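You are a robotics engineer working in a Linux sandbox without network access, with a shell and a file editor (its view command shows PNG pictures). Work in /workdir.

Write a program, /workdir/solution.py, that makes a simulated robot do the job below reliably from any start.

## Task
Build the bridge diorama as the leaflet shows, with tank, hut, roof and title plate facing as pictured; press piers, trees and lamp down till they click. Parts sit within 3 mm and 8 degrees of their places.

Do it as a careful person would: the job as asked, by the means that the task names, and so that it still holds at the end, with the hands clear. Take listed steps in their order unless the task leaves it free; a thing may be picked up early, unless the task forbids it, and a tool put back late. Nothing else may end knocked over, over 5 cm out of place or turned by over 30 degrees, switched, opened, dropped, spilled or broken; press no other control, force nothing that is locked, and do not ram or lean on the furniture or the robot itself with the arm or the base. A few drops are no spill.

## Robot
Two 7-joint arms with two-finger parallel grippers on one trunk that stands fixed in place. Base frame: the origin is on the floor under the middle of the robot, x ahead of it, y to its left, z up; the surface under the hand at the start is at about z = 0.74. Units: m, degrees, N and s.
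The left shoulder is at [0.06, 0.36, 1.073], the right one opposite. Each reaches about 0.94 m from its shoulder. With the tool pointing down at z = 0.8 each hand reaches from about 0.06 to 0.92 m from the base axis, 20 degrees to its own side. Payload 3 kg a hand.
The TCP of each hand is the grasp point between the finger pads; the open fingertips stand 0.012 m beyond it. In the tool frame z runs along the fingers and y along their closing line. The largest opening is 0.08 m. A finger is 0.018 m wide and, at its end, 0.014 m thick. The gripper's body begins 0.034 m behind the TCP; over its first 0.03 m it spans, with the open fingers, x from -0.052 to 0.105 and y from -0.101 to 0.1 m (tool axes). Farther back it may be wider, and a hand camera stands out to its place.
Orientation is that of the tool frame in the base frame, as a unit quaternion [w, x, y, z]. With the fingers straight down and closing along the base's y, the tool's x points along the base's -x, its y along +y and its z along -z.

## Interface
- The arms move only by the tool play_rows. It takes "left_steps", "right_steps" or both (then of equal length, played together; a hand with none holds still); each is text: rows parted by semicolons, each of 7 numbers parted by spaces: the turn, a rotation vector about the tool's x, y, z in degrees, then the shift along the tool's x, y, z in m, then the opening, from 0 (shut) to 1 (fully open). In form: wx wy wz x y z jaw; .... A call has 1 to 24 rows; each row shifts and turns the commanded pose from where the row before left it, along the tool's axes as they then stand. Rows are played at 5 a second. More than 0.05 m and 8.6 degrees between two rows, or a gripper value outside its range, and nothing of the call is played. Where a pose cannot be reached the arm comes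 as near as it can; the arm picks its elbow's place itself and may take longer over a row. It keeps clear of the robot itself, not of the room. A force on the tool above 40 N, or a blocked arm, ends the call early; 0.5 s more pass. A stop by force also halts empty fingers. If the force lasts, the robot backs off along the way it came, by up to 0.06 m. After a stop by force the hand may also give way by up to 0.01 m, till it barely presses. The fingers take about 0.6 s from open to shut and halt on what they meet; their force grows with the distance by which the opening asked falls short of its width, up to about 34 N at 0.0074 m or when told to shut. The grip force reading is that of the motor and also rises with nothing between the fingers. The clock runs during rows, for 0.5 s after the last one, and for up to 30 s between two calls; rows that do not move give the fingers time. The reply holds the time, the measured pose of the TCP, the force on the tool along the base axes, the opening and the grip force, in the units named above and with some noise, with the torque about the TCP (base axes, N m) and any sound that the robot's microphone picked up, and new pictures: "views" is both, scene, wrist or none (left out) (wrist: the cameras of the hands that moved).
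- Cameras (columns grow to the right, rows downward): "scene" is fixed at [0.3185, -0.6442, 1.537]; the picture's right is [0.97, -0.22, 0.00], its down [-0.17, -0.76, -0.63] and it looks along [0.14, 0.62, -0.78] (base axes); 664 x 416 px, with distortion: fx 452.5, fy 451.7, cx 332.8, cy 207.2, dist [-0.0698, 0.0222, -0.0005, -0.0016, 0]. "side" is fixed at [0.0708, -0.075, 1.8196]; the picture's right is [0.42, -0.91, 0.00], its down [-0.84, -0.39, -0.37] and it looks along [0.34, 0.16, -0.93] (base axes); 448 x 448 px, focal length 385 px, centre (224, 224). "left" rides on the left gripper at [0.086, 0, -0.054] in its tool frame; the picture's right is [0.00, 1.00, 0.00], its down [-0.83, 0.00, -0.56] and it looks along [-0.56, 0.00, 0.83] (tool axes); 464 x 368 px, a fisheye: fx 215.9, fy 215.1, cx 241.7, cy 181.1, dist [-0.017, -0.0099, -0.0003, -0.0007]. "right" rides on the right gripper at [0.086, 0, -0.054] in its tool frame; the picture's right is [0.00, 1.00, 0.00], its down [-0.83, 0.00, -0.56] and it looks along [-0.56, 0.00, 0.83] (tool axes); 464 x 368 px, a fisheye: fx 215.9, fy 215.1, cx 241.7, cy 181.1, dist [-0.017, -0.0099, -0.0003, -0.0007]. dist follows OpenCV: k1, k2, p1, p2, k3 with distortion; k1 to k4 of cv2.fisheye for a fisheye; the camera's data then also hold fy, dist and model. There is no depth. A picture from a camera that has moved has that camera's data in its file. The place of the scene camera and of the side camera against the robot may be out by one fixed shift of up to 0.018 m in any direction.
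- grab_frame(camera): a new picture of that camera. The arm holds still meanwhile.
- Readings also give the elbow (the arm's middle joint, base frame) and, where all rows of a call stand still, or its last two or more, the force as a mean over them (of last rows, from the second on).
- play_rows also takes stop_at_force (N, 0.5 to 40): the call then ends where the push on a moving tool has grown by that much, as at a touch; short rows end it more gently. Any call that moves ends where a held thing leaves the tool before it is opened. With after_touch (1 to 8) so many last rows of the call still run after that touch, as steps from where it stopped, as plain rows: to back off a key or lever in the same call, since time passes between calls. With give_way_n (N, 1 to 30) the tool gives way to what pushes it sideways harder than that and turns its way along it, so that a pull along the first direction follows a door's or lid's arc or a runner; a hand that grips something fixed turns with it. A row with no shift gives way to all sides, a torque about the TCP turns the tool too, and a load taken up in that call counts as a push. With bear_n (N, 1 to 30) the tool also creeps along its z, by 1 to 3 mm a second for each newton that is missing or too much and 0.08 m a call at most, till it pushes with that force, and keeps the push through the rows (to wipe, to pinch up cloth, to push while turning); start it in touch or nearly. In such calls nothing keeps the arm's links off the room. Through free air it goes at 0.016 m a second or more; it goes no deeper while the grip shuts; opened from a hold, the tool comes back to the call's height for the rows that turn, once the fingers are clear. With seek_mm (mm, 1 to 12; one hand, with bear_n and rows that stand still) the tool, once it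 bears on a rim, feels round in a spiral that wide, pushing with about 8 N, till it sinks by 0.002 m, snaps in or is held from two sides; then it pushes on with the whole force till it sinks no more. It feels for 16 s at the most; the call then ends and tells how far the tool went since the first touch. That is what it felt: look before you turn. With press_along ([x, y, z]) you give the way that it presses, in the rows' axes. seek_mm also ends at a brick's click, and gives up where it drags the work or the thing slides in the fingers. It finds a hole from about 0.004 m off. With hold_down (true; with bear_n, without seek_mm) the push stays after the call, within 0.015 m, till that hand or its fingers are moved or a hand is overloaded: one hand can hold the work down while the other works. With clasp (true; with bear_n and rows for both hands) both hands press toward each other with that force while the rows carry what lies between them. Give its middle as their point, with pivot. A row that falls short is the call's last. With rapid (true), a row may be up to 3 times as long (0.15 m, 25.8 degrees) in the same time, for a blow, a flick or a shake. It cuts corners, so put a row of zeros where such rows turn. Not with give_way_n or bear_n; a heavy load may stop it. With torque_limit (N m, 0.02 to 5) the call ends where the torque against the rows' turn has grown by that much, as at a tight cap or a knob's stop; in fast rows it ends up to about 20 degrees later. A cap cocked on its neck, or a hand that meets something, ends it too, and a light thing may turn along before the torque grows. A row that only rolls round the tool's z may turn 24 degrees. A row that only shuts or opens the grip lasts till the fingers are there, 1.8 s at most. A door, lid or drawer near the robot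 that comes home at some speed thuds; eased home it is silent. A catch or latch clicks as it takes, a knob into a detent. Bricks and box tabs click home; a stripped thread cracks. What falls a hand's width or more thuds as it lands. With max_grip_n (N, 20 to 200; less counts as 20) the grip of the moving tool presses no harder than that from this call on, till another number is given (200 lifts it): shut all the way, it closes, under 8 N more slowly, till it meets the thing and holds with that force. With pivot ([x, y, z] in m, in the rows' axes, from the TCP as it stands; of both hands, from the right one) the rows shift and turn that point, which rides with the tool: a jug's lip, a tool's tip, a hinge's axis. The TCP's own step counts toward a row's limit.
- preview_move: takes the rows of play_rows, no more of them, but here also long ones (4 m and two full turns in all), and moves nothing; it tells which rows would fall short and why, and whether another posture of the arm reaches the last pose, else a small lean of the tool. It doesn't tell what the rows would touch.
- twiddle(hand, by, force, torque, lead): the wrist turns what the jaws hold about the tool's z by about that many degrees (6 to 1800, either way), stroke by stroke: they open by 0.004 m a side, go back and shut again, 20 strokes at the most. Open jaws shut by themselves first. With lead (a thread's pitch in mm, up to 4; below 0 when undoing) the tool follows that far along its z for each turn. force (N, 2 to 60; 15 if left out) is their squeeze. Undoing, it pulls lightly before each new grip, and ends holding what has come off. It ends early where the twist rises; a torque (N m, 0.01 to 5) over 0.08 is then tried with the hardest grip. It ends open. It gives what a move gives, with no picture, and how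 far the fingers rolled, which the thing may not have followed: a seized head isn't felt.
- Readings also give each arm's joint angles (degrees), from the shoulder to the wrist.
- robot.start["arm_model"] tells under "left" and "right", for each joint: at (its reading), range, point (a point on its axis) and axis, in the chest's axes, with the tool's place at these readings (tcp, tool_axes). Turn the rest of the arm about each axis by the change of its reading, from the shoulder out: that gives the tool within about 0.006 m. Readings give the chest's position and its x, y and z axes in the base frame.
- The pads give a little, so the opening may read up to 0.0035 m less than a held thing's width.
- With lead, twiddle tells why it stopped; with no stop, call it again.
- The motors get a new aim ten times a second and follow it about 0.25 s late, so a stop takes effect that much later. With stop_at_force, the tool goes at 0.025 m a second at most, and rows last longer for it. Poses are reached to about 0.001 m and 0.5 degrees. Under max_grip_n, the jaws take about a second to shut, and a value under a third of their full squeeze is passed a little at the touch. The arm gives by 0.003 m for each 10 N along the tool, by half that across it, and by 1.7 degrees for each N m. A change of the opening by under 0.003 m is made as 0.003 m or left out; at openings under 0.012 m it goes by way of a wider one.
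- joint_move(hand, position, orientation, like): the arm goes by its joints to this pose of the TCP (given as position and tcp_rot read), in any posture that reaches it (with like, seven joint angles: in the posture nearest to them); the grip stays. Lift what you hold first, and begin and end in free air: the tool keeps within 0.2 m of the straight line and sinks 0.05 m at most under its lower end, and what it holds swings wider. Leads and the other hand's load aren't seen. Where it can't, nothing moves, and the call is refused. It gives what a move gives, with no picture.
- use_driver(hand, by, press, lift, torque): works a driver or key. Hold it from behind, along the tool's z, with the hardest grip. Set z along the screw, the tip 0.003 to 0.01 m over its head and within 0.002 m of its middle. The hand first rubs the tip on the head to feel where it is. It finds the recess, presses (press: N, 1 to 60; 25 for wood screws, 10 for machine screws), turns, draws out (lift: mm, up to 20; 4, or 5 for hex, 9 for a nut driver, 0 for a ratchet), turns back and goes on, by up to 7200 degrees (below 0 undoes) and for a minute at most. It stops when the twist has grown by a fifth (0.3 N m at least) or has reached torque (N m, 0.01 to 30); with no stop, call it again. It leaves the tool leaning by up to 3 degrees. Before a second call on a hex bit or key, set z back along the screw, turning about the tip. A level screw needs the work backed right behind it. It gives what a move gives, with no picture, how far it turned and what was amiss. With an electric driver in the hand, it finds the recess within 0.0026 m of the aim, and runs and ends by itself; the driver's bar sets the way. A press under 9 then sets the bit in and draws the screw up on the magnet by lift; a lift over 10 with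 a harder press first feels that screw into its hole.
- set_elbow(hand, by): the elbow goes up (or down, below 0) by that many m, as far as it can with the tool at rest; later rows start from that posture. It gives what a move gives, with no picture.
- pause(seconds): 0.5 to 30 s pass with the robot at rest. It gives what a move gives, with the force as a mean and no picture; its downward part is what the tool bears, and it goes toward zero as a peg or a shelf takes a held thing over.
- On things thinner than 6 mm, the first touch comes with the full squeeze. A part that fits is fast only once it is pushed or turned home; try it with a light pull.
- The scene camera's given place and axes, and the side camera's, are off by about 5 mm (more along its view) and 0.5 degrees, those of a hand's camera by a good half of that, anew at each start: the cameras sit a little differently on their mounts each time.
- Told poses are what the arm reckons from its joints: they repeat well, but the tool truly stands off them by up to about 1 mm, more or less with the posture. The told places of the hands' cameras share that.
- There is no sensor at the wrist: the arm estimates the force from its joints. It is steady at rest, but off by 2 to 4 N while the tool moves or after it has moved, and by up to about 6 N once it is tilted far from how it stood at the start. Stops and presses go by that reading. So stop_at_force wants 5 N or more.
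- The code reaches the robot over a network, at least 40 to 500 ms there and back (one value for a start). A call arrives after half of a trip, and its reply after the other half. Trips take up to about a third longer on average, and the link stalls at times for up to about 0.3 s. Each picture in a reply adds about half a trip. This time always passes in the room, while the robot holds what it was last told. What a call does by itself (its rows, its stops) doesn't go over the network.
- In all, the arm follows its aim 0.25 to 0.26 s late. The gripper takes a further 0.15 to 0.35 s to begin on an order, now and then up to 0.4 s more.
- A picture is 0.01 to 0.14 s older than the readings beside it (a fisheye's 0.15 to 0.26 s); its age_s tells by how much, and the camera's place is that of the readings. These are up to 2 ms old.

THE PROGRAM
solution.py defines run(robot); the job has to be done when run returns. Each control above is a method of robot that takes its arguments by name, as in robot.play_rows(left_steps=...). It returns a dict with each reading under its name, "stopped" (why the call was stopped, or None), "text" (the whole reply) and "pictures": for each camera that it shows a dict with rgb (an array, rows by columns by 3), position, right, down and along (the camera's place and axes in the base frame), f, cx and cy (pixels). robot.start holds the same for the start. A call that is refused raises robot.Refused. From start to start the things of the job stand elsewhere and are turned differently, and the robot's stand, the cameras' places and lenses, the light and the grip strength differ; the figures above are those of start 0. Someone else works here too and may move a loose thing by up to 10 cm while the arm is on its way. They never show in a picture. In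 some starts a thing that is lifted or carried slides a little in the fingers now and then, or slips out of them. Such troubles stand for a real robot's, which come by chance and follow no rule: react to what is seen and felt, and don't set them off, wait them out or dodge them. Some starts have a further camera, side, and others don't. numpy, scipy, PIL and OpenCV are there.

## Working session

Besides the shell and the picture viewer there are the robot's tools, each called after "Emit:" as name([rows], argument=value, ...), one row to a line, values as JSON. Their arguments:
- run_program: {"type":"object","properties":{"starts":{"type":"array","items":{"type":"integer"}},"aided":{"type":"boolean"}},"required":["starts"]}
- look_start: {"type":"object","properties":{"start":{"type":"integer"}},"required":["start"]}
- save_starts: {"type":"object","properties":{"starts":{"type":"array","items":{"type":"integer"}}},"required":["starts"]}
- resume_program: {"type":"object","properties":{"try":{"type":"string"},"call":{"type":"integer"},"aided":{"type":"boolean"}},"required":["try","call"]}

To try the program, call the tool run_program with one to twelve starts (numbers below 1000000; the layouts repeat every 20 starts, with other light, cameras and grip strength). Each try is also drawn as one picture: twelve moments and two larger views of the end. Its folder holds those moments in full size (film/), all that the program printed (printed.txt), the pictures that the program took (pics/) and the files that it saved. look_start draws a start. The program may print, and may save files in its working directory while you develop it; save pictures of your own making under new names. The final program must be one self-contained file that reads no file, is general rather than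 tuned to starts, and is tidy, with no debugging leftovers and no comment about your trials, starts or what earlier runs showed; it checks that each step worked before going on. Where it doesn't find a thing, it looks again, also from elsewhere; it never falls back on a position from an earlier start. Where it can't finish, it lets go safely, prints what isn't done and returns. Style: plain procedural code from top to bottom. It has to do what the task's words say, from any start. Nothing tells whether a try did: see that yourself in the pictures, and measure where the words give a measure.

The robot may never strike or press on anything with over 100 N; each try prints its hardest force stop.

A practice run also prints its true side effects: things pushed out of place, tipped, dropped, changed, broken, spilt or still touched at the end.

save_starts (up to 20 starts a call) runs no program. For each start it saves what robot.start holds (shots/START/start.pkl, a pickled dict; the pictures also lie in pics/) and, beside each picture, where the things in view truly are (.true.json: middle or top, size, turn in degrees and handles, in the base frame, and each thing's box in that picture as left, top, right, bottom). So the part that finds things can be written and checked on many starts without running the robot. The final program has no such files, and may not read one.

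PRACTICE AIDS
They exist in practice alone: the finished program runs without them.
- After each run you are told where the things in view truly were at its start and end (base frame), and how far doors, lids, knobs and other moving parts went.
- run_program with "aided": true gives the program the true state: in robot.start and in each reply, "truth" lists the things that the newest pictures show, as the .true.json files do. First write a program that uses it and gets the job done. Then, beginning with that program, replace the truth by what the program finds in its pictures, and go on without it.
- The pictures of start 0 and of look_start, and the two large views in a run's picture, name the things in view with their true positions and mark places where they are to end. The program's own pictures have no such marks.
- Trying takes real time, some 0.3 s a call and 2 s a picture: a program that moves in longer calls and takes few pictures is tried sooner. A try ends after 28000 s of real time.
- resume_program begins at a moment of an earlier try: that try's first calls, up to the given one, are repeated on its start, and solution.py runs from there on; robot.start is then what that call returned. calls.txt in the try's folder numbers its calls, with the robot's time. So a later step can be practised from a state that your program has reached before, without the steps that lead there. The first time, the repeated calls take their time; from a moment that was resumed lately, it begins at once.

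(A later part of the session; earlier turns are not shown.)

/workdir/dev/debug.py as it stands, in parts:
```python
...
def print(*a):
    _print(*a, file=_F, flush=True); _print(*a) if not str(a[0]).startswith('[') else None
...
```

Emit:
run_program(starts=[120,121,122,123,124,125,126,127,128,129], aided=false)

```text
start 120: the program ran to its end; ended at 1118 s after 702 calls; force stops 0; side effects: none; picture: runs/042_start120/film.png
truly, at the start (base frame, m): diorama base middle [0.466, 0.149, 0.765], turned -93.0 degrees; bridge truss middle [0.638, 0.405, 0.757], turned -76.0 degrees; bridge truss middle [0.524, 0.446, 0.757], turned -92.0 degrees; bridge deck middle [0.441, 0.447, 0.745], turned -94.0 degrees; guard hut middle [0.282, 0.052, 0.757], turned -152.0 degrees; hut roof middle [0.645, -0.266, 0.751], turned -112.0 degrees; title plate middle [0.355, -0.346, 0.749], turned -151.0 degrees; forest green model middle [0.354, -0.264, 0.757], turned 169.0 degrees; bridge pier middle [0.346, 0.399, 0.75], turned -168.0 degrees; model tree middle [0.596, -0.17, 0.753], turned 140.0 degrees; bridge pier middle [0.31, 0.524, 0.75], turned 150.0 degrees; model tree middle [0.406, -0.165, 0.753], turned -90.0 degrees; model street lamp middle [0.342, -0.098, 0.748], turned 74.0 degrees; diorama leaflet middle [0.762, 0.089, 0.873], turned -90.0 degrees; yellow flock jar middle [0.836, 0.47, 0.776], turned -74.0 degrees; brown flock jar middle [0.848, 0.545, 0.776], turned -88.0 degrees
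truly, at the end (base frame, m): diorama base middle [0.466, 0.149, 0.765], turned -93.0 degrees; bridge truss middle [0.502, 0.148, 0.791], turned 87.0 degrees; bridge truss middle [0.431, 0.151, 0.791], turned 87.0 degrees; bridge deck middle [0.467, 0.149, 0.78], turned 87.0 degrees; guard hut middle [0.518, 0.027, 0.799], turned -92.0 degrees; hut roof middle [0.518, 0.028, 0.82], turned -92.0 degrees; title plate middle [0.394, 0.152, 0.763], turned -93.0 degrees; forest green model middle [0.466, 0.142, 0.798], turned -93.0 degrees; bridge pier middle [0.468, 0.189, 0.767], turned 88.0 degrees; model tree middle [0.53, 0.269, 0.822], turned 14.0 degrees; bridge pier middle [0.464, 0.109, 0.767], turned -92.0 degrees; model tree middle [0.415, 0.26, 0.822], turned 27.0 degrees; model street lamp middle [0.416, 0.05, 0.816], turned 48.0 degrees
truly, parts that move: green gift box lid flap turns from 90 (shut) to 0 (open) degrees: 0 at the start, 0 to 0 on the way, 0 at the end; green gift box lid turns from 90 (shut) to 0 (open) degrees: 0 at the start, 0 to 0 on the way, 0 at the end; green gift box left lid wing turns from 90 (shut) to 0 (open) degrees: 0 at the start, 0 to 0 on the way, 0 at the end
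Setback: the pier has slipped out of the fingers.
Setback: the fingers did not close on the tank.
Setback: the roof has slipped out of the fingers.
Setback: the roof has slipped out of the fingers.
The diorama is built.

start 121: the program ran to its end; ended at 885 s after 530 calls; force stops 0; side effects: none; picture: runs/042_start121/film.png
truly, at the start (base frame, m): diorama base middle [0.578, 0.083, 0.765], turned 8.0 degrees; bridge truss middle [0.672, 0.353, 0.757], turned -71.0 degrees; bridge truss middle [0.793, 0.326, 0.757], turned -76.0 degrees; bridge deck middle [0.596, 0.31, 0.745], turned -93.0 degrees; guard hut middle [0.535, -0.438, 0.757], turned 139.0 degrees; hut roof middle [0.488, -0.189, 0.751], turned -168.0 degrees; title plate middle [0.518, -0.354, 0.749], turned 80.0 degrees; forest green model middle [0.856, -0.367, 0.757], turned -130.0 degrees; bridge pier middle [0.49, 0.4, 0.75], turned 165.0 degrees; model tree middle [0.571, -0.106, 0.753], turned -166.0 degrees; bridge pier middle [0.503, 0.253, 0.75], turned -84.0 degrees; model tree middle [0.738, -0.247, 0.753], turned 111.0 degrees; model street lamp middle [0.442, -0.362, 0.748], turned 139.0 degrees
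truly, at the end (base frame, m): diorama base middle [0.578, 0.083, 0.765], turned 8.0 degrees; bridge truss middle [0.573, 0.119, 0.791], turned 8.0 degrees; bridge truss middle [0.583, 0.048, 0.791], turned -172.0 degrees; bridge deck middle [0.578, 0.084, 0.78], turned -172.0 degrees; guard hut middle [0.688, 0.157, 0.799], turned 8.0 degrees; hut roof middle [0.688, 0.156, 0.82], turned -172.0 degrees; title plate middle [0.588, 0.012, 0.763], turned 8.0 degrees; forest green model middle [0.585, 0.084, 0.798], turned 8.0 degrees; bridge pier middle [0.617, 0.089, 0.767], turned 8.0 degrees; model tree middle [0.479, 0.013, 0.822], turned 38.0 degrees; bridge pier middle [0.538, 0.078, 0.767], turned 8.0 degrees; model tree middle [0.449, 0.124, 0.822], turned 38.0 degrees; model street lamp middle [0.685, 0.052, 0.816], turned 29.0 degrees
truly, parts that move: green gift box lid flap turns from 90 (shut) to 0 (open) degrees: 0 at the start, 0 to 0 on the way, 0 at the end; green gift box lid turns from 90 (shut) to 0 (open) degrees: 0 at the start, 0 to 0 on the way, 0 at the end; green gift box left lid wing turns from 90 (shut) to 0 (open) degrees: 0 at the start, 0 to 0 on the way, 0 at the end
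The diorama is built.

start 122: the program ran to its end; ended at 1140 s after 716 calls; force stops 0; side effects: none; picture: runs/042_start122/film.png
truly, at the start (base frame, m): diorama base middle [0.561, 0.15, 0.765], turned -90.0 degrees; bridge truss middle [0.648, 0.454, 0.757], turned -90.0 degrees; bridge truss middle [0.736, 0.439, 0.757], turned -96.0 degrees; bridge deck middle [0.525, 0.412, 0.745], turned 172.0 degrees; guard hut middle [0.715, -0.164, 0.757], turned 81.0 degrees; hut roof middle [0.73, -0.088, 0.751], turned -73.0 degrees; title plate middle [0.545, -0.186, 0.749], turned 106.0 degrees; forest green model middle [0.427, -0.341, 0.757], turned -67.0 degrees; bridge pier middle [0.705, 0.204, 0.75], turned -29.0 degrees; model tree middle [0.5, -0.076, 0.753], turned 71.0 degrees; bridge pier middle [0.414, 0.277, 0.75], turned 123.0 degrees; model tree middle [0.41, -0.092, 0.753], turned -14.0 degrees; model street lamp middle [0.763, -0.331, 0.748], turned -55.0 degrees; diorama leaflet middle [0.885, 0.193, 0.873], turned -83.0 degrees
truly, at the end (base frame, m): diorama base middle [0.561, 0.15, 0.765], turned -90.0 degrees; bridge truss middle [0.597, 0.15, 0.791], turned -90.0 degrees; bridge truss middle [0.525, 0.15, 0.791], turned 90.0 degrees; bridge deck middle [0.561, 0.149, 0.78], turned 90.0 degrees; guard hut middle [0.618, 0.03, 0.799], turned -90.0 degrees; hut roof middle [0.619, 0.03, 0.82], turned -90.0 degrees; title plate middle [0.489, 0.15, 0.763], turned -90.0 degrees; forest green model middle [0.562, 0.141, 0.798], turned -90.0 degrees; bridge pier middle [0.561, 0.19, 0.767], turned -90.0 degrees; model tree middle [0.505, 0.258, 0.822], turned 13.0 degrees; bridge pier middle [0.561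, 0.11, 0.767], turned -90.0 degrees; model tree middle [0.619, 0.272, 0.822], turned 130.0 degrees; model street lamp middle [0.515, 0.048, 0.816], turned 73.0 degrees
truly, parts that move: green gift box lid flap turns from 90 (shut) to 0 (open) degrees: 0 at the start, 0 to 0 on the way, 0 at the end; green gift box left lid wing turns from 90 (shut) to 0 (open) degrees: 0 at the start, 0 to 0 on the way, 0 at the end; green gift box lid turns from 90 (shut) to 0 (open) degrees: 0 at the start, 0 to 0 on the way, 0 at the end; green gift box right lid wing turns from 90 (shut) to 0 (open) degrees: 0 at the start, 0 to 0 on the way, 0 at the end
Setback: the pier has slipped out of the fingers.
Setback: the pier has slipped out of the fingers.
Setback: the roof has slipped out of the fingers.
The diorama is built.

start 123: the program ran to its end; ended at 850 s after 523 calls; force stops 0; side effects: none; picture: runs/042_start123/film.png
truly, at the start (base frame, m): diorama base middle [0.388, 0.058, 0.765], turned -87.0 degrees; bridge truss middle [0.487, 0.381, 0.757], turned -79.0 degrees; bridge truss middle [0.639, 0.276, 0.757], turned -52.0 degrees; bridge deck middle [0.404, 0.338, 0.745], turned 91.0 degrees; guard hut middle [0.321, -0.178, 0.757], turned 87.0 degrees; hut roof middle [0.613, -0.327, 0.751], turned 159.0 degrees; title plate middle [0.241, -0.034, 0.749], turned 64.0 degrees; forest green model middle [0.455, -0.502, 0.757], turned -142.0 degrees; bridge pier middle [0.298, 0.498, 0.75], turned 26.0 degrees; model tree middle [0.372, -0.249, 0.753], turned 9.0 degrees; bridge pier middle [0.276, 0.349, 0.75], turned -128.0 degrees; model tree middle [0.347, -0.378, 0.753], turned 38.0 degrees; model street lamp middle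 [0.241, -0.143, 0.748], turned 119.0 degrees; diorama leaflet middle [0.673, -0.04, 0.873], turned -92.0 degrees; blue retail carton middle [0.806, -0.353, 0.815], turned -92.0 degrees; blue retail carton middle [0.806, -0.35, 0.765], turned -88.0 degrees
truly, at the end (base frame, m): diorama base middle [0.388, 0.058, 0.765], turned -87.0 degrees; bridge truss middle [0.353, 0.056, 0.791], turned -87.0 degrees; bridge truss middle [0.425, 0.06, 0.791], turned 93.0 degrees; bridge deck middle [0.389, 0.058, 0.78], turned 92.0 degrees; guard hut middle [0.451, -0.059, 0.799], turned -87.0 degrees; hut roof middle [0.451, -0.059, 0.82], turned -87.0 degrees; title plate middle [0.317, 0.055, 0.763], turned -87.0 degrees; forest green model middle [0.389, 0.051, 0.798], turned -87.0 degrees; bridge pier middle [0.39, 0.018, 0.767], turned 93.0 degrees; model tree middle [0.327, 0.163, 0.822], turned -117.0 degrees; bridge pier middle [0.387, 0.098, 0.767], turned -87.0 degrees; model tree middle [0.441, 0.183, 0.822], turned -147.0 degrees; model street lamp middle [0.347, -0.046, 0.816], turned 104.0 degrees
truly, parts that move: green gift box lid flap turns from 90 (shut) to 0 (open) degrees: 0 at the start, 0 to 0 on the way, 0 at the end; green gift box right lid wing turns from 90 (shut) to 0 (open) degrees: 0 at the start, 0 to 0 on the way, 0 at the end; green gift box lid turns from 90 (shut) to 0 (open) degrees: 0 at the start, 0 to 0 on the way, 0 at the end; green gift box left lid wing turns from 90 (shut) to 0 (open) degrees: 0 at the start, 0 to 0 on the way, 0 at the end
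The diorama is built.

start 124: the program ran to its end; ended at 820 s after 521 calls; force stops 1, the hardest at 40 N; side effects: none; picture: runs/042_start124/film.png
truly, at the start (base frame, m): diorama base middle [0.575, 0.097, 0.765], turned 91.0 degrees; bridge truss middle [0.572, 0.384, 0.757], turned -89.0 degrees; bridge truss middle [0.795, 0.322, 0.757], turned -93.0 degrees; bridge deck middle [0.475, 0.48, 0.745], turned 47.0 degrees; guard hut middle [0.794, -0.274, 0.757], turned -56.0 degrees; hut roof middle [0.72, -0.297, 0.751], turned 0.0 degrees; title plate middle [0.454, -0.118, 0.749], turned -41.0 degrees; forest green model middle [0.638, -0.316, 0.757], turned 71.0 degrees; bridge pier middle [0.401, 0.258, 0.75], turned -3.0 degrees; model tree middle [0.475, -0.457, 0.753], turned 131.0 degrees; bridge pier middle [0.427, 0.084, 0.75], turned 169.0 degrees; model tree middle [0.593, -0.135, 0.753], turned 40.0 degrees; model street lamp middle [0.499, -0.225, 0.748], turned 145.0 degrees; diorama leaflet middle [0.803, 0.018, 0.873], turned -88.0 degrees
truly, at the end (base frame, m): diorama base middle [0.575, 0.097, 0.765], turned 91.0 degrees; bridge truss middle [0.538, 0.096, 0.791], turned 91.0 degrees; bridge truss middle [0.611, 0.098, 0.791], turned -89.0 degrees; bridge deck middle [0.574, 0.097, 0.78], turned -89.0 degrees; guard hut middle [0.515, 0.216, 0.799], turned 91.0 degrees; hut roof middle [0.515, 0.216, 0.82], turned 91.0 degrees; title plate middle [0.646, 0.099, 0.763], turned 91.0 degrees; forest green model middle [0.573, 0.105, 0.798], turned 91.0 degrees; bridge pier middle [0.574, 0.137, 0.767], turned -89.0 degrees; model tree middle [0.519, -0.026, 0.822], turned -29.0 degrees; bridge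 pier middle [0.576, 0.057, 0.767], turned -89.0 degrees; model tree middle [0.633, -0.01, 0.822], turned -59.0 degrees; model street lamp middle [0.618, 0.2, 0.816], turned -108.0 degrees
truly, parts that move: green gift box lid flap turns from 90 (shut) to 0 (open) degrees: 0 at the start, 0 to 0 on the way, 0 at the end; green gift box lid turns from 90 (shut) to 0 (open) degrees: 0 at the start, 0 to 0 on the way, 0 at the end; green gift box left lid wing turns from 90 (shut) to 0 (open) degrees: 0 at the start, 0 to 0 on the way, 0 at the end
Setback: the fingers met something beside the deck.
The diorama is built.

start 125: the program ran to its end; ended at 1039 s after 596 calls; force stops 1, the hardest at 40 N; side effects: none; picture: runs/042_start125/film.png
truly, at the start (base frame, m): diorama base middle [0.609, 0.101, 0.765], turned -90.0 degrees; bridge truss middle [0.68, 0.36, 0.757], turned -110.0 degrees; bridge truss middle [0.732, 0.421, 0.757], turned -89.0 degrees; bridge deck middle [0.551, 0.422, 0.745], turned -102.0 degrees; guard hut middle [0.914, -0.135, 0.757], turned 94.0 degrees; hut roof middle [0.664, -0.117, 0.751], turned 110.0 degrees; title plate middle [0.457, -0.072, 0.749], turned 120.0 degrees; forest green model middle [0.501, -0.226, 0.757], turned -167.0 degrees; bridge pier middle [0.541, 0.303, 0.75], turned -92.0 degrees; model tree middle [0.49, -0.362, 0.753], turned 48.0 degrees; bridge pier middle [0.447, 0.443, 0.75], turned 129.0 degrees; model tree middle [0.675, -0.208, 0.753], turned -31.0 degrees; model street lamp middle [0.789, -0.189, 0.748], turned 127.0 degrees; diorama leaflet middle [0.912, 0.144, 0.873], turned -106.0 degrees
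truly, at the end (base frame, m): diorama base middle [0.609, 0.101, 0.765], turned -90.0 degrees; bridge truss middle [0.645, 0.101, 0.791], turned 90.0 degrees; bridge truss middle [0.573, 0.101, 0.791], turned -90.0 degrees; bridge deck middle [0.609, 0.101, 0.78], turned -90.0 degrees; guard hut middle [0.666, -0.019, 0.799], turned -90.0 degrees; hut roof middle [0.666, -0.019, 0.82], turned -90.0 degrees; title plate middle [0.537, 0.101, 0.763], turned -90.0 degrees; forest green model middle [0.61, 0.094, 0.798], turned -90.0 degrees; bridge pier middle [0.609, 0.141, 0.767], turned 90.0 degrees; model tree middle [0.667, 0.223, 0.822], turned 60.0 degrees; bridge pier middle [0.609, 0.061, 0.767], turned -90.0 degrees; model tree middle [0.553, 0.209, 0.822], turned 44.0 degrees; model street lamp middle [0.563, -0.001, 0.816], turned 37.0 degrees
truly, parts that move: green gift box lid flap turns from 90 (shut) to 0 (open) degrees: 0 at the start, 0 to 0 on the way, 0 at the end; green gift box lid turns from 90 (shut) to 0 (open) degrees: 0 at the start, 0 to 0 on the way, 0 at the end; green gift box left lid wing turns from 90 (shut) to 0 (open) degrees: 0 at the start, 0 to 0 on the way, 0 at the end; green gift box left back ear turns from 90 (shut) to 0 (open) degrees: 0 at the start, 0 to 0 on the way, 0 at the end
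Setback: the pier has slipped out of the fingers.
The diorama is built.

start 126: the program ran to its end; ended at 847 s after 535 calls; force stops 0; side effects: none; picture: runs/042_start126/film.png
truly, at the start (base frame, m): diorama base middle [0.377, 0.144, 0.765], turned 91.0 degrees; bridge truss middle [0.492, 0.504, 0.757], turned -80.0 degrees; bridge truss middle [0.541, 0.376, 0.757], turned -87.0 degrees; bridge deck middle [0.621, 0.478, 0.745], turned -92.0 degrees; guard hut middle [0.504, -0.321, 0.757], turned -13.0 degrees; hut roof middle [0.439, -0.125, 0.751], turned -80.0 degrees; title plate middle [0.374, -0.102, 0.749], turned -77.0 degrees; forest green model middle [0.578, -0.223, 0.757], turned -37.0 degrees; bridge pier middle [0.407, 0.402, 0.75], turned 5.0 degrees; model tree middle [0.573, -0.097, 0.753], turned -89.0 degrees; bridge pier middle [0.282, 0.52, 0.75], turned 128.0 degrees; model tree middle [0.349, -0.297, 0.753], turned 92.0 degrees; model street lamp middle [0.354, -0.195, 0.748], turned 156.0 degrees; diorama leaflet middle [0.724, 0.107, 0.873], turned -89.0 degrees; yellow flock jar middle [0.786, 0.47, 0.776], turned -74.0 degrees; blue retail carton middle [0.806, -0.253, 0.815], turned -92.0 degrees
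truly, at the end (base frame, m): diorama base middle [0.376, 0.144, 0.765], turned 91.0 degrees; bridge truss middle [0.412, 0.145, 0.791], turned -89.0 degrees; bridge truss middle [0.341, 0.144, 0.791], turned -89.0 degrees; bridge deck middle [0.376, 0.144, 0.78], turned -90.0 degrees; guard hut middle [0.317, 0.264, 0.799], turned 91.0 degrees; hut roof middle [0.318, 0.264, 0.82], turned 91.0 degrees; title plate middle [0.448, 0.145, 0.763], turned 91.0 degrees; forest green model middle [0.376, 0.152, 0.798], turned 91.0 degrees; bridge pier middle [0.377, 0.104, 0.767], turned -89.0 degrees; model tree middle [0.434, 0.037, 0.822], turned -14.0 degrees; bridge pier middle [0.376, 0.184, 0.767], turned 91.0 degrees; model tree middle [0.32, 0.021, 0.822], turned -149.0 degrees; model street lamp middle [0.421, 0.247, 0.816], turned 170.0 degrees
truly, parts that move: green gift box lid flap turns from 90 (shut) to 0 (open) degrees: 0 at the start, 0 to 0 on the way, 0 at the end; green gift box lid turns from 90 (shut) to 0 (open) degrees: 0 at the start, 0 to 0 on the way, 0 at the end; green gift box right lid wing turns from 90 (shut) to 0 (open) degrees: 0 at the start, 0 to 0 on the way, 0 at the end; green gift box left lid wing turns from 90 (shut) to 0 (open) degrees: 0 at the start, 0 to 0 on the way, 0 at the end
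The diorama is built.

start 127: the program ran to its end; ended at 977 s after 610 calls; force stops 0; side effects: none; picture: runs/042_start127/film.png
truly, at the start (base frame, m): diorama base middle [0.466, 0.115, 0.765], turned -90.0 degrees; bridge truss middle [0.487, 0.458, 0.757], turned -99.0 degrees; bridge truss middle [0.573, 0.393, 0.757], turned -82.0 degrees; bridge deck middle [0.347, 0.503, 0.745], turned -23.0 degrees; guard hut middle [0.365, -0.134, 0.757], turned 16.0 degrees; hut roof middle [0.379, -0.249, 0.751], turned 103.0 degrees; title plate middle [0.37, -0.19, 0.749], turned 5.0 degrees; forest green model middle [0.537, -0.359, 0.757], turned -148.0 degrees; bridge pier middle [0.373, 0.377, 0.75], turned 179.0 degrees; model tree middle [0.612, -0.064, 0.753], turned -73.0 degrees; bridge pier middle [0.309, 0.121, 0.75], turned 111.0 degrees; model tree middle [0.583, -0.222, 0.753], turned 68.0 degrees; model street lamp middle [0.365, -0.324, 0.748], turned -26.0 degrees; blue retail carton middle [0.856, -0.303, 0.815], turned -92.0 degrees; diorama leaflet middle [0.774, 0.068, 0.873], turned -91.0 degrees; blue retail carton middle [0.856, -0.3, 0.765], turned -88.0 degrees
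truly, at the end (base frame, m): diorama base middle [0.466, 0.115, 0.765], turned -90.0 degrees; bridge truss middle [0.431, 0.115, 0.791], turned 90.0 degrees; bridge truss middle [0.503, 0.116, 0.791], turned -90.0 degrees; bridge deck middle [0.467, 0.116, 0.78], turned -90.0 degrees; guard hut middle [0.523, -0.005, 0.799], turned -90.0 degrees; hut roof middle [0.523, -0.005, 0.82], turned 90.0 degrees; title plate middle [0.394, 0.116, 0.763], turned -90.0 degrees; forest green model middle [0.466, 0.108, 0.798], turned -90.0 degrees; bridge pier middle [0.466, 0.075, 0.767], turned 90.0 degrees; model tree middle [0.41, 0.224, 0.822], turned -105.0 degrees; bridge pier middle [0.466, 0.155, 0.767], turned 90.0 degrees; model tree middle [0.524, 0.237, 0.822], turned 60.0 degrees; model street lamp middle [0.42, 0.014, 0.816], turned -87.0 degrees
truly, parts that move: green gift box lid flap turns from 90 (shut) to 0 (open) degrees: 0 at the start, 0 to 0 on the way, 0 at the end; green gift box lid turns from 90 (shut) to 0 (open) degrees: 0 at the start, 0 to 0 on the way, 0 at the end; green gift box left lid wing turns from 90 (shut) to 0 (open) degrees: 0 at the start, 0 to 0 on the way, 0 at the end
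Setback: the pier has slipped out of the fingers.
Setback: the pier does not sit right.
The diorama is built.

start 128: the program ran to its end; ended at 893 s after 475 calls; force stops 0; side effects: none; picture: runs/042_start128/film.png
truly, at the start (base frame, m): diorama base middle [0.529, 0.013, 0.765], turned -107.0 degrees; bridge truss middle [0.6, 0.402, 0.757], turned -82.0 degrees; bridge truss middle [0.721, 0.369, 0.757], turned -62.0 degrees; bridge deck middle [0.491, 0.441, 0.745], turned 87.0 degrees; guard hut middle [0.358, -0.071, 0.757], turned 161.0 degrees; hut roof middle [0.373, -0.215, 0.751], turned 101.0 degrees; title plate middle [0.556, -0.279, 0.749], turned 120.0 degrees; forest green model middle [0.493, -0.461, 0.757], turned 127.0 degrees; bridge pier middle [0.361, 0.29, 0.75], turned -167.0 degrees; model tree middle [0.67, -0.383, 0.753], turned 67.0 degrees; bridge pier middle [0.379, 0.403, 0.75], turned -54.0 degrees; model tree middle [0.464, -0.287, 0.753], turned -121.0 degrees; model street lamp middle [0.636, -0.2, 0.748], turned -8.0 degrees; diorama leaflet middle [0.805, 0.037, 0.873], turned -85.0 degrees
truly, at the end (base frame, m): diorama base middle [0.529, 0.013, 0.765], turned -107.0 degrees; bridge truss middle [0.495, 0.024, 0.791], turned -107.0 degrees; bridge truss middle [0.564, 0.002, 0.791], turned 72.0 degrees; bridge deck middle [0.529, 0.013, 0.78], turned 73.0 degrees; guard hut middle [0.548, -0.118, 0.799], turned -107.0 degrees; hut roof middle [0.549, -0.118, 0.82], turned 73.0 degrees; title plate middle [0.46, 0.035, 0.763], turned -107.0 degrees; forest green model middle [0.527, 0.006, 0.798], turned -107.0 degrees; bridge pier middle [0.541, 0.051, 0.767], turned 73.0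 degrees; model tree middle [0.621, 0.112, 0.822], turned 132.0 degrees; bridge pier middle [0.517, -0.025, 0.767], turned 73.0 degrees; model tree middle [0.508, 0.133, 0.822], turned -137.0 degrees; model street lamp middle [0.455, -0.071, 0.816], turned -76.0 degrees
truly, parts that move: green gift box lid flap turns from 90 (shut) to 0 (open) degrees: 0 at the start, 0 to 0 on the way, 0 at the end; green gift box lid turns from 90 (shut) to 0 (open) degrees: 0 at the start, 0 to 0 on the way, 0 at the end; green gift box right lid wing turns from 90 (shut) to 0 (open) degrees: 0 at the start, 0 to 0 on the way, 0 at the end
The diorama is built.

start 129: the program ran to its end; ended at 1213 s after 588 calls; force stops 0; side effects: none; picture: runs/042_start129/film.png
truly, at the start (base frame, m): diorama base middle [0.588, 0.044, 0.765], turned 89.0 degrees; bridge truss middle [0.558, 0.311, 0.757], turned -96.0 degrees; bridge truss middle [0.654, 0.414, 0.757], turned -120.0 degrees; bridge deck middle [0.451, 0.477, 0.745], turned -157.0 degrees; guard hut middle [0.618, -0.201, 0.757], turned 114.0 degrees; hut roof middle [0.417, 0.008, 0.751], turned -171.0 degrees; title plate middle [0.506, -0.216, 0.749], turned 176.0 degrees; forest green model middle [0.642, -0.35, 0.757], turned 170.0 degrees; bridge pier middle [0.443, 0.315, 0.75], turned 69.0 degrees; model tree middle [0.511, -0.432, 0.753], turned -130.0 degrees; bridge pier middle [0.408, 0.222, 0.75], turned 176.0 degrees; model tree middle [0.681, -0.275, 0.753], turned -15.0 degrees; model street lamp middle [0.678, -0.187, 0.748], turned 81.0 degrees; diorama leaflet middle [0.858, 0.017, 0.873], turned -96.0 degrees; blue retail carton middle [0.956, -0.353, 0.815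], turned -92.0 degrees
truly, at the end (base frame, m): diorama base middle [0.589, 0.044, 0.765], turned 89.0 degrees; bridge truss middle [0.553, 0.045, 0.791], turned -91.0 degrees; bridge truss middle [0.624, 0.043, 0.791], turned -92.0 degrees; bridge deck middle [0.588, 0.044, 0.78], turned 89.0 degrees; guard hut middle [0.534, 0.165, 0.799], turned 89.0 degrees; hut roof middle [0.534, 0.165, 0.82], turned -91.0 degrees; title plate middle [0.661, 0.043, 0.763], turned 89.0 degrees; forest green model middle [0.589, 0.051, 0.798], turned 89.0 degrees; bridge pier middle [0.589, 0.084, 0.767], turned 89.0 degrees; model tree middle [0.528, -0.077, 0.822], turned -130.0 degrees; bridge pier middle [0.588, 0.004, 0.767], turned 89.0 degrees; model tree middle [0.642, -0.065, 0.822], turned -99.0 degrees; model street lamp middle [0.637, 0.145, 0.816], turned -19.0 degrees
truly, parts that move: green gift box lid flap turns from 90 (shut) to 0 (open) degrees: 0 at the start, 0 to 0 on the way, 0 at the end; green gift box lid turns from 90 (shut) to 0 (open) degrees: 0 at the start, 0 to 0 on the way, 0 at the end; green gift box left lid wing turns from 90 (shut) to 0 (open) degrees: 0 at the start, 0 to 0 on the way, 0 at the end
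Setback: the plate has slipped out of the fingers.
The diorama is built.
```

```bash
cd /workdir && ls runs/042_start124 && cat > tmp/score42.py <<'EOF'
import numpy as np,sys
D={
120:"466 149 765 -93;502 148 791 87;431 151 791 87;467 149 780 87;518 27 799 -92;518 28 820 -92;394 152 763 -93;466 142 798 -93;468 189 767 88;530 269 822 14;464 109 767 -92;415 260 822 27;416 50 816 48",
121:"578 83 765 8;573 119 791 8;583 48 791 -172;578 84 780 -172;688 157 799 8;688 156 820 -172;588 12 763 8;585 84 798 8;617 89 767 8;479 13 822 38;538 78 767 8;449 124 822 38;685 52 816 29",
122:"561 150 765 -90;597 150 791 -90;525 150 791 90;561 149 780 90;618 30 799 -90;619 30 820 -90;489 150 763 -90;562 141 798 -90;561 190 767 -90;505 258 822 13;561 110 767 -90;619 272 822 130;515 48 816 73",
123:"388 58 765 -87;353 56 791 -87;425 60 791 93;389 58 780 92;451 -59 799 -87;451 -59 820 -87;317 55 763 -87;389 51 798 -87;390 18 767 93;327 163 822 -117;387 98 767 -87;441 183 822 -147;347 -46 816 104",
124:"575 97 765 91;538 96 791 91;611 98 791 -89;574 97 780 -89;515 216 799 91;515 216 820 91;646 99 763 91;573 105 798 91;574 137 767 -89;519 -26 822 -29;576 57 767 -89;633 -10 822 -59;618 200 816 -108",
125:"609 101 765 -90;645 101 791 90;573 101 791 -90;609 101 780 -90;666 -19 799 -90;666 -19 820 -90;537 101 763 -90;610 94 798 -90;609 141 767 90;667 223 822 60;609 61 767 -90;553 209 822 44;563 -1 816 37",
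126:"376 144 765 91;412 145 791 -89;341 144 791 -89;376 144 780 -90;317 264 799 91;318 264 820 91;448 145 763 91;376 152 798 91;377 104 767 -89;434 37 822 -14;376 184 767 91;320 21 822 -149;421 247 816 170",
127:"466 115 765 -90;431 115 791 90;503 116 791 -90;467 116 780 -90;523 -5 799 -90;523 -5 820 90;394 116 763 -90;466 108 798 -90;466 75 767 90;410 224 822 -105;466 155 767 90;524 237 822 60;420 14 816 -87",
128:"529 13 765 -107;495 24 791 -107;564 2 791 72;529 13 780 73;548 -118 799 -107;549 -118 820 73;460 35 763 -107;527 6 798 -107;541 51 767 73;621 112 822 132;517 -25 767 73;508 133 822 -137;455 -71 816 -76",
129:"589 44 765 89;553 45 791 -91;624 43 791 -92;588 44 780 89;534 165 799 89;534 165 820 -91;661 43 763 89;589 51 798 89;589 84 767 89;528 -77 822 -130;588 4 767 89;642 -65 822 -99;637 145 816 -19"}
K="truss truss deck hut roof plate tank pier tree pier tree lamp".split()
S=dict(pier=([(-40,0),(40,0)],767,180),deck=([(0,0)],780,180),tank=([(7,0)],798,360),truss=([(0,36),(0,-36)],791,180),plate=([(0,-72)],763,360),hut=([(120,57)],799,360),roof=([(120,57)],820,180),lamp=([(102,-46)],816,0),tree=([(-108,-56),(-122,58)],822,0))
def score(s,t):
    r=np.array([x.split() for x in t.split(';')],float); b=r[0]; a=np.radians(b[3]); R=np.array([[np.cos(a),np.sin(a)],[-np.sin(a),np.cos(a)]]); o=[]; used=set()
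    for k,p in zip(K,r[1:]):
        seats,z,n=S[k]; l=R@(p[:2]-b[:2]); d=[np.hypot(np.linalg.norm(l-q),p[2]-z) for q in seats]; used.add((k,int(np.argmin(d))))
        o.append((min(d),abs((p[3]-b[3]+n/2)%n-n/2) if n else 0,k))
    print(s,'seats',len(used),'worst %.1f mm (%s)'%(max(o)[0],max(o)[2]),'worst turn %.0f'%max(x[1] for x in o))
if __name__=='__main__':
    for s,t in D.items(): score(s,t)
EOF
python3 tmp/score42.py; grep -n -i "force\|stop" runs/042_start124/calls.txt | head -5; tail -3 runs/042_start124/calls.txt | cut -c1-200
```

```text
calls.txt
film
film.png
pics
printed.txt
solution.py
120 seats 12 worst 2.3 mm (roof) worst turn 1
121 seats 12 worst 1.2 mm (hut) worst turn 0
122 seats 12 worst 2.2 mm (tank) worst turn 0
123 seats 12 worst 1.5 mm (tree) worst turn 1
124 seats 12 worst 2.1 mm (tank) worst turn 0
125 seats 12 worst 1.0 mm (tank) worst turn 0
126 seats 12 worst 1.5 mm (roof) worst turn 1
127 seats 12 worst 1.4 mm (deck) worst turn 0
128 seats 12 worst 1.1 mm (tree) worst turn 1
129 seats 12 worst 1.1 mm (tree) worst turn 1
519 806.2 s play_rows
520 806.2 s grab_frame
521 820.4 s joint_move
```

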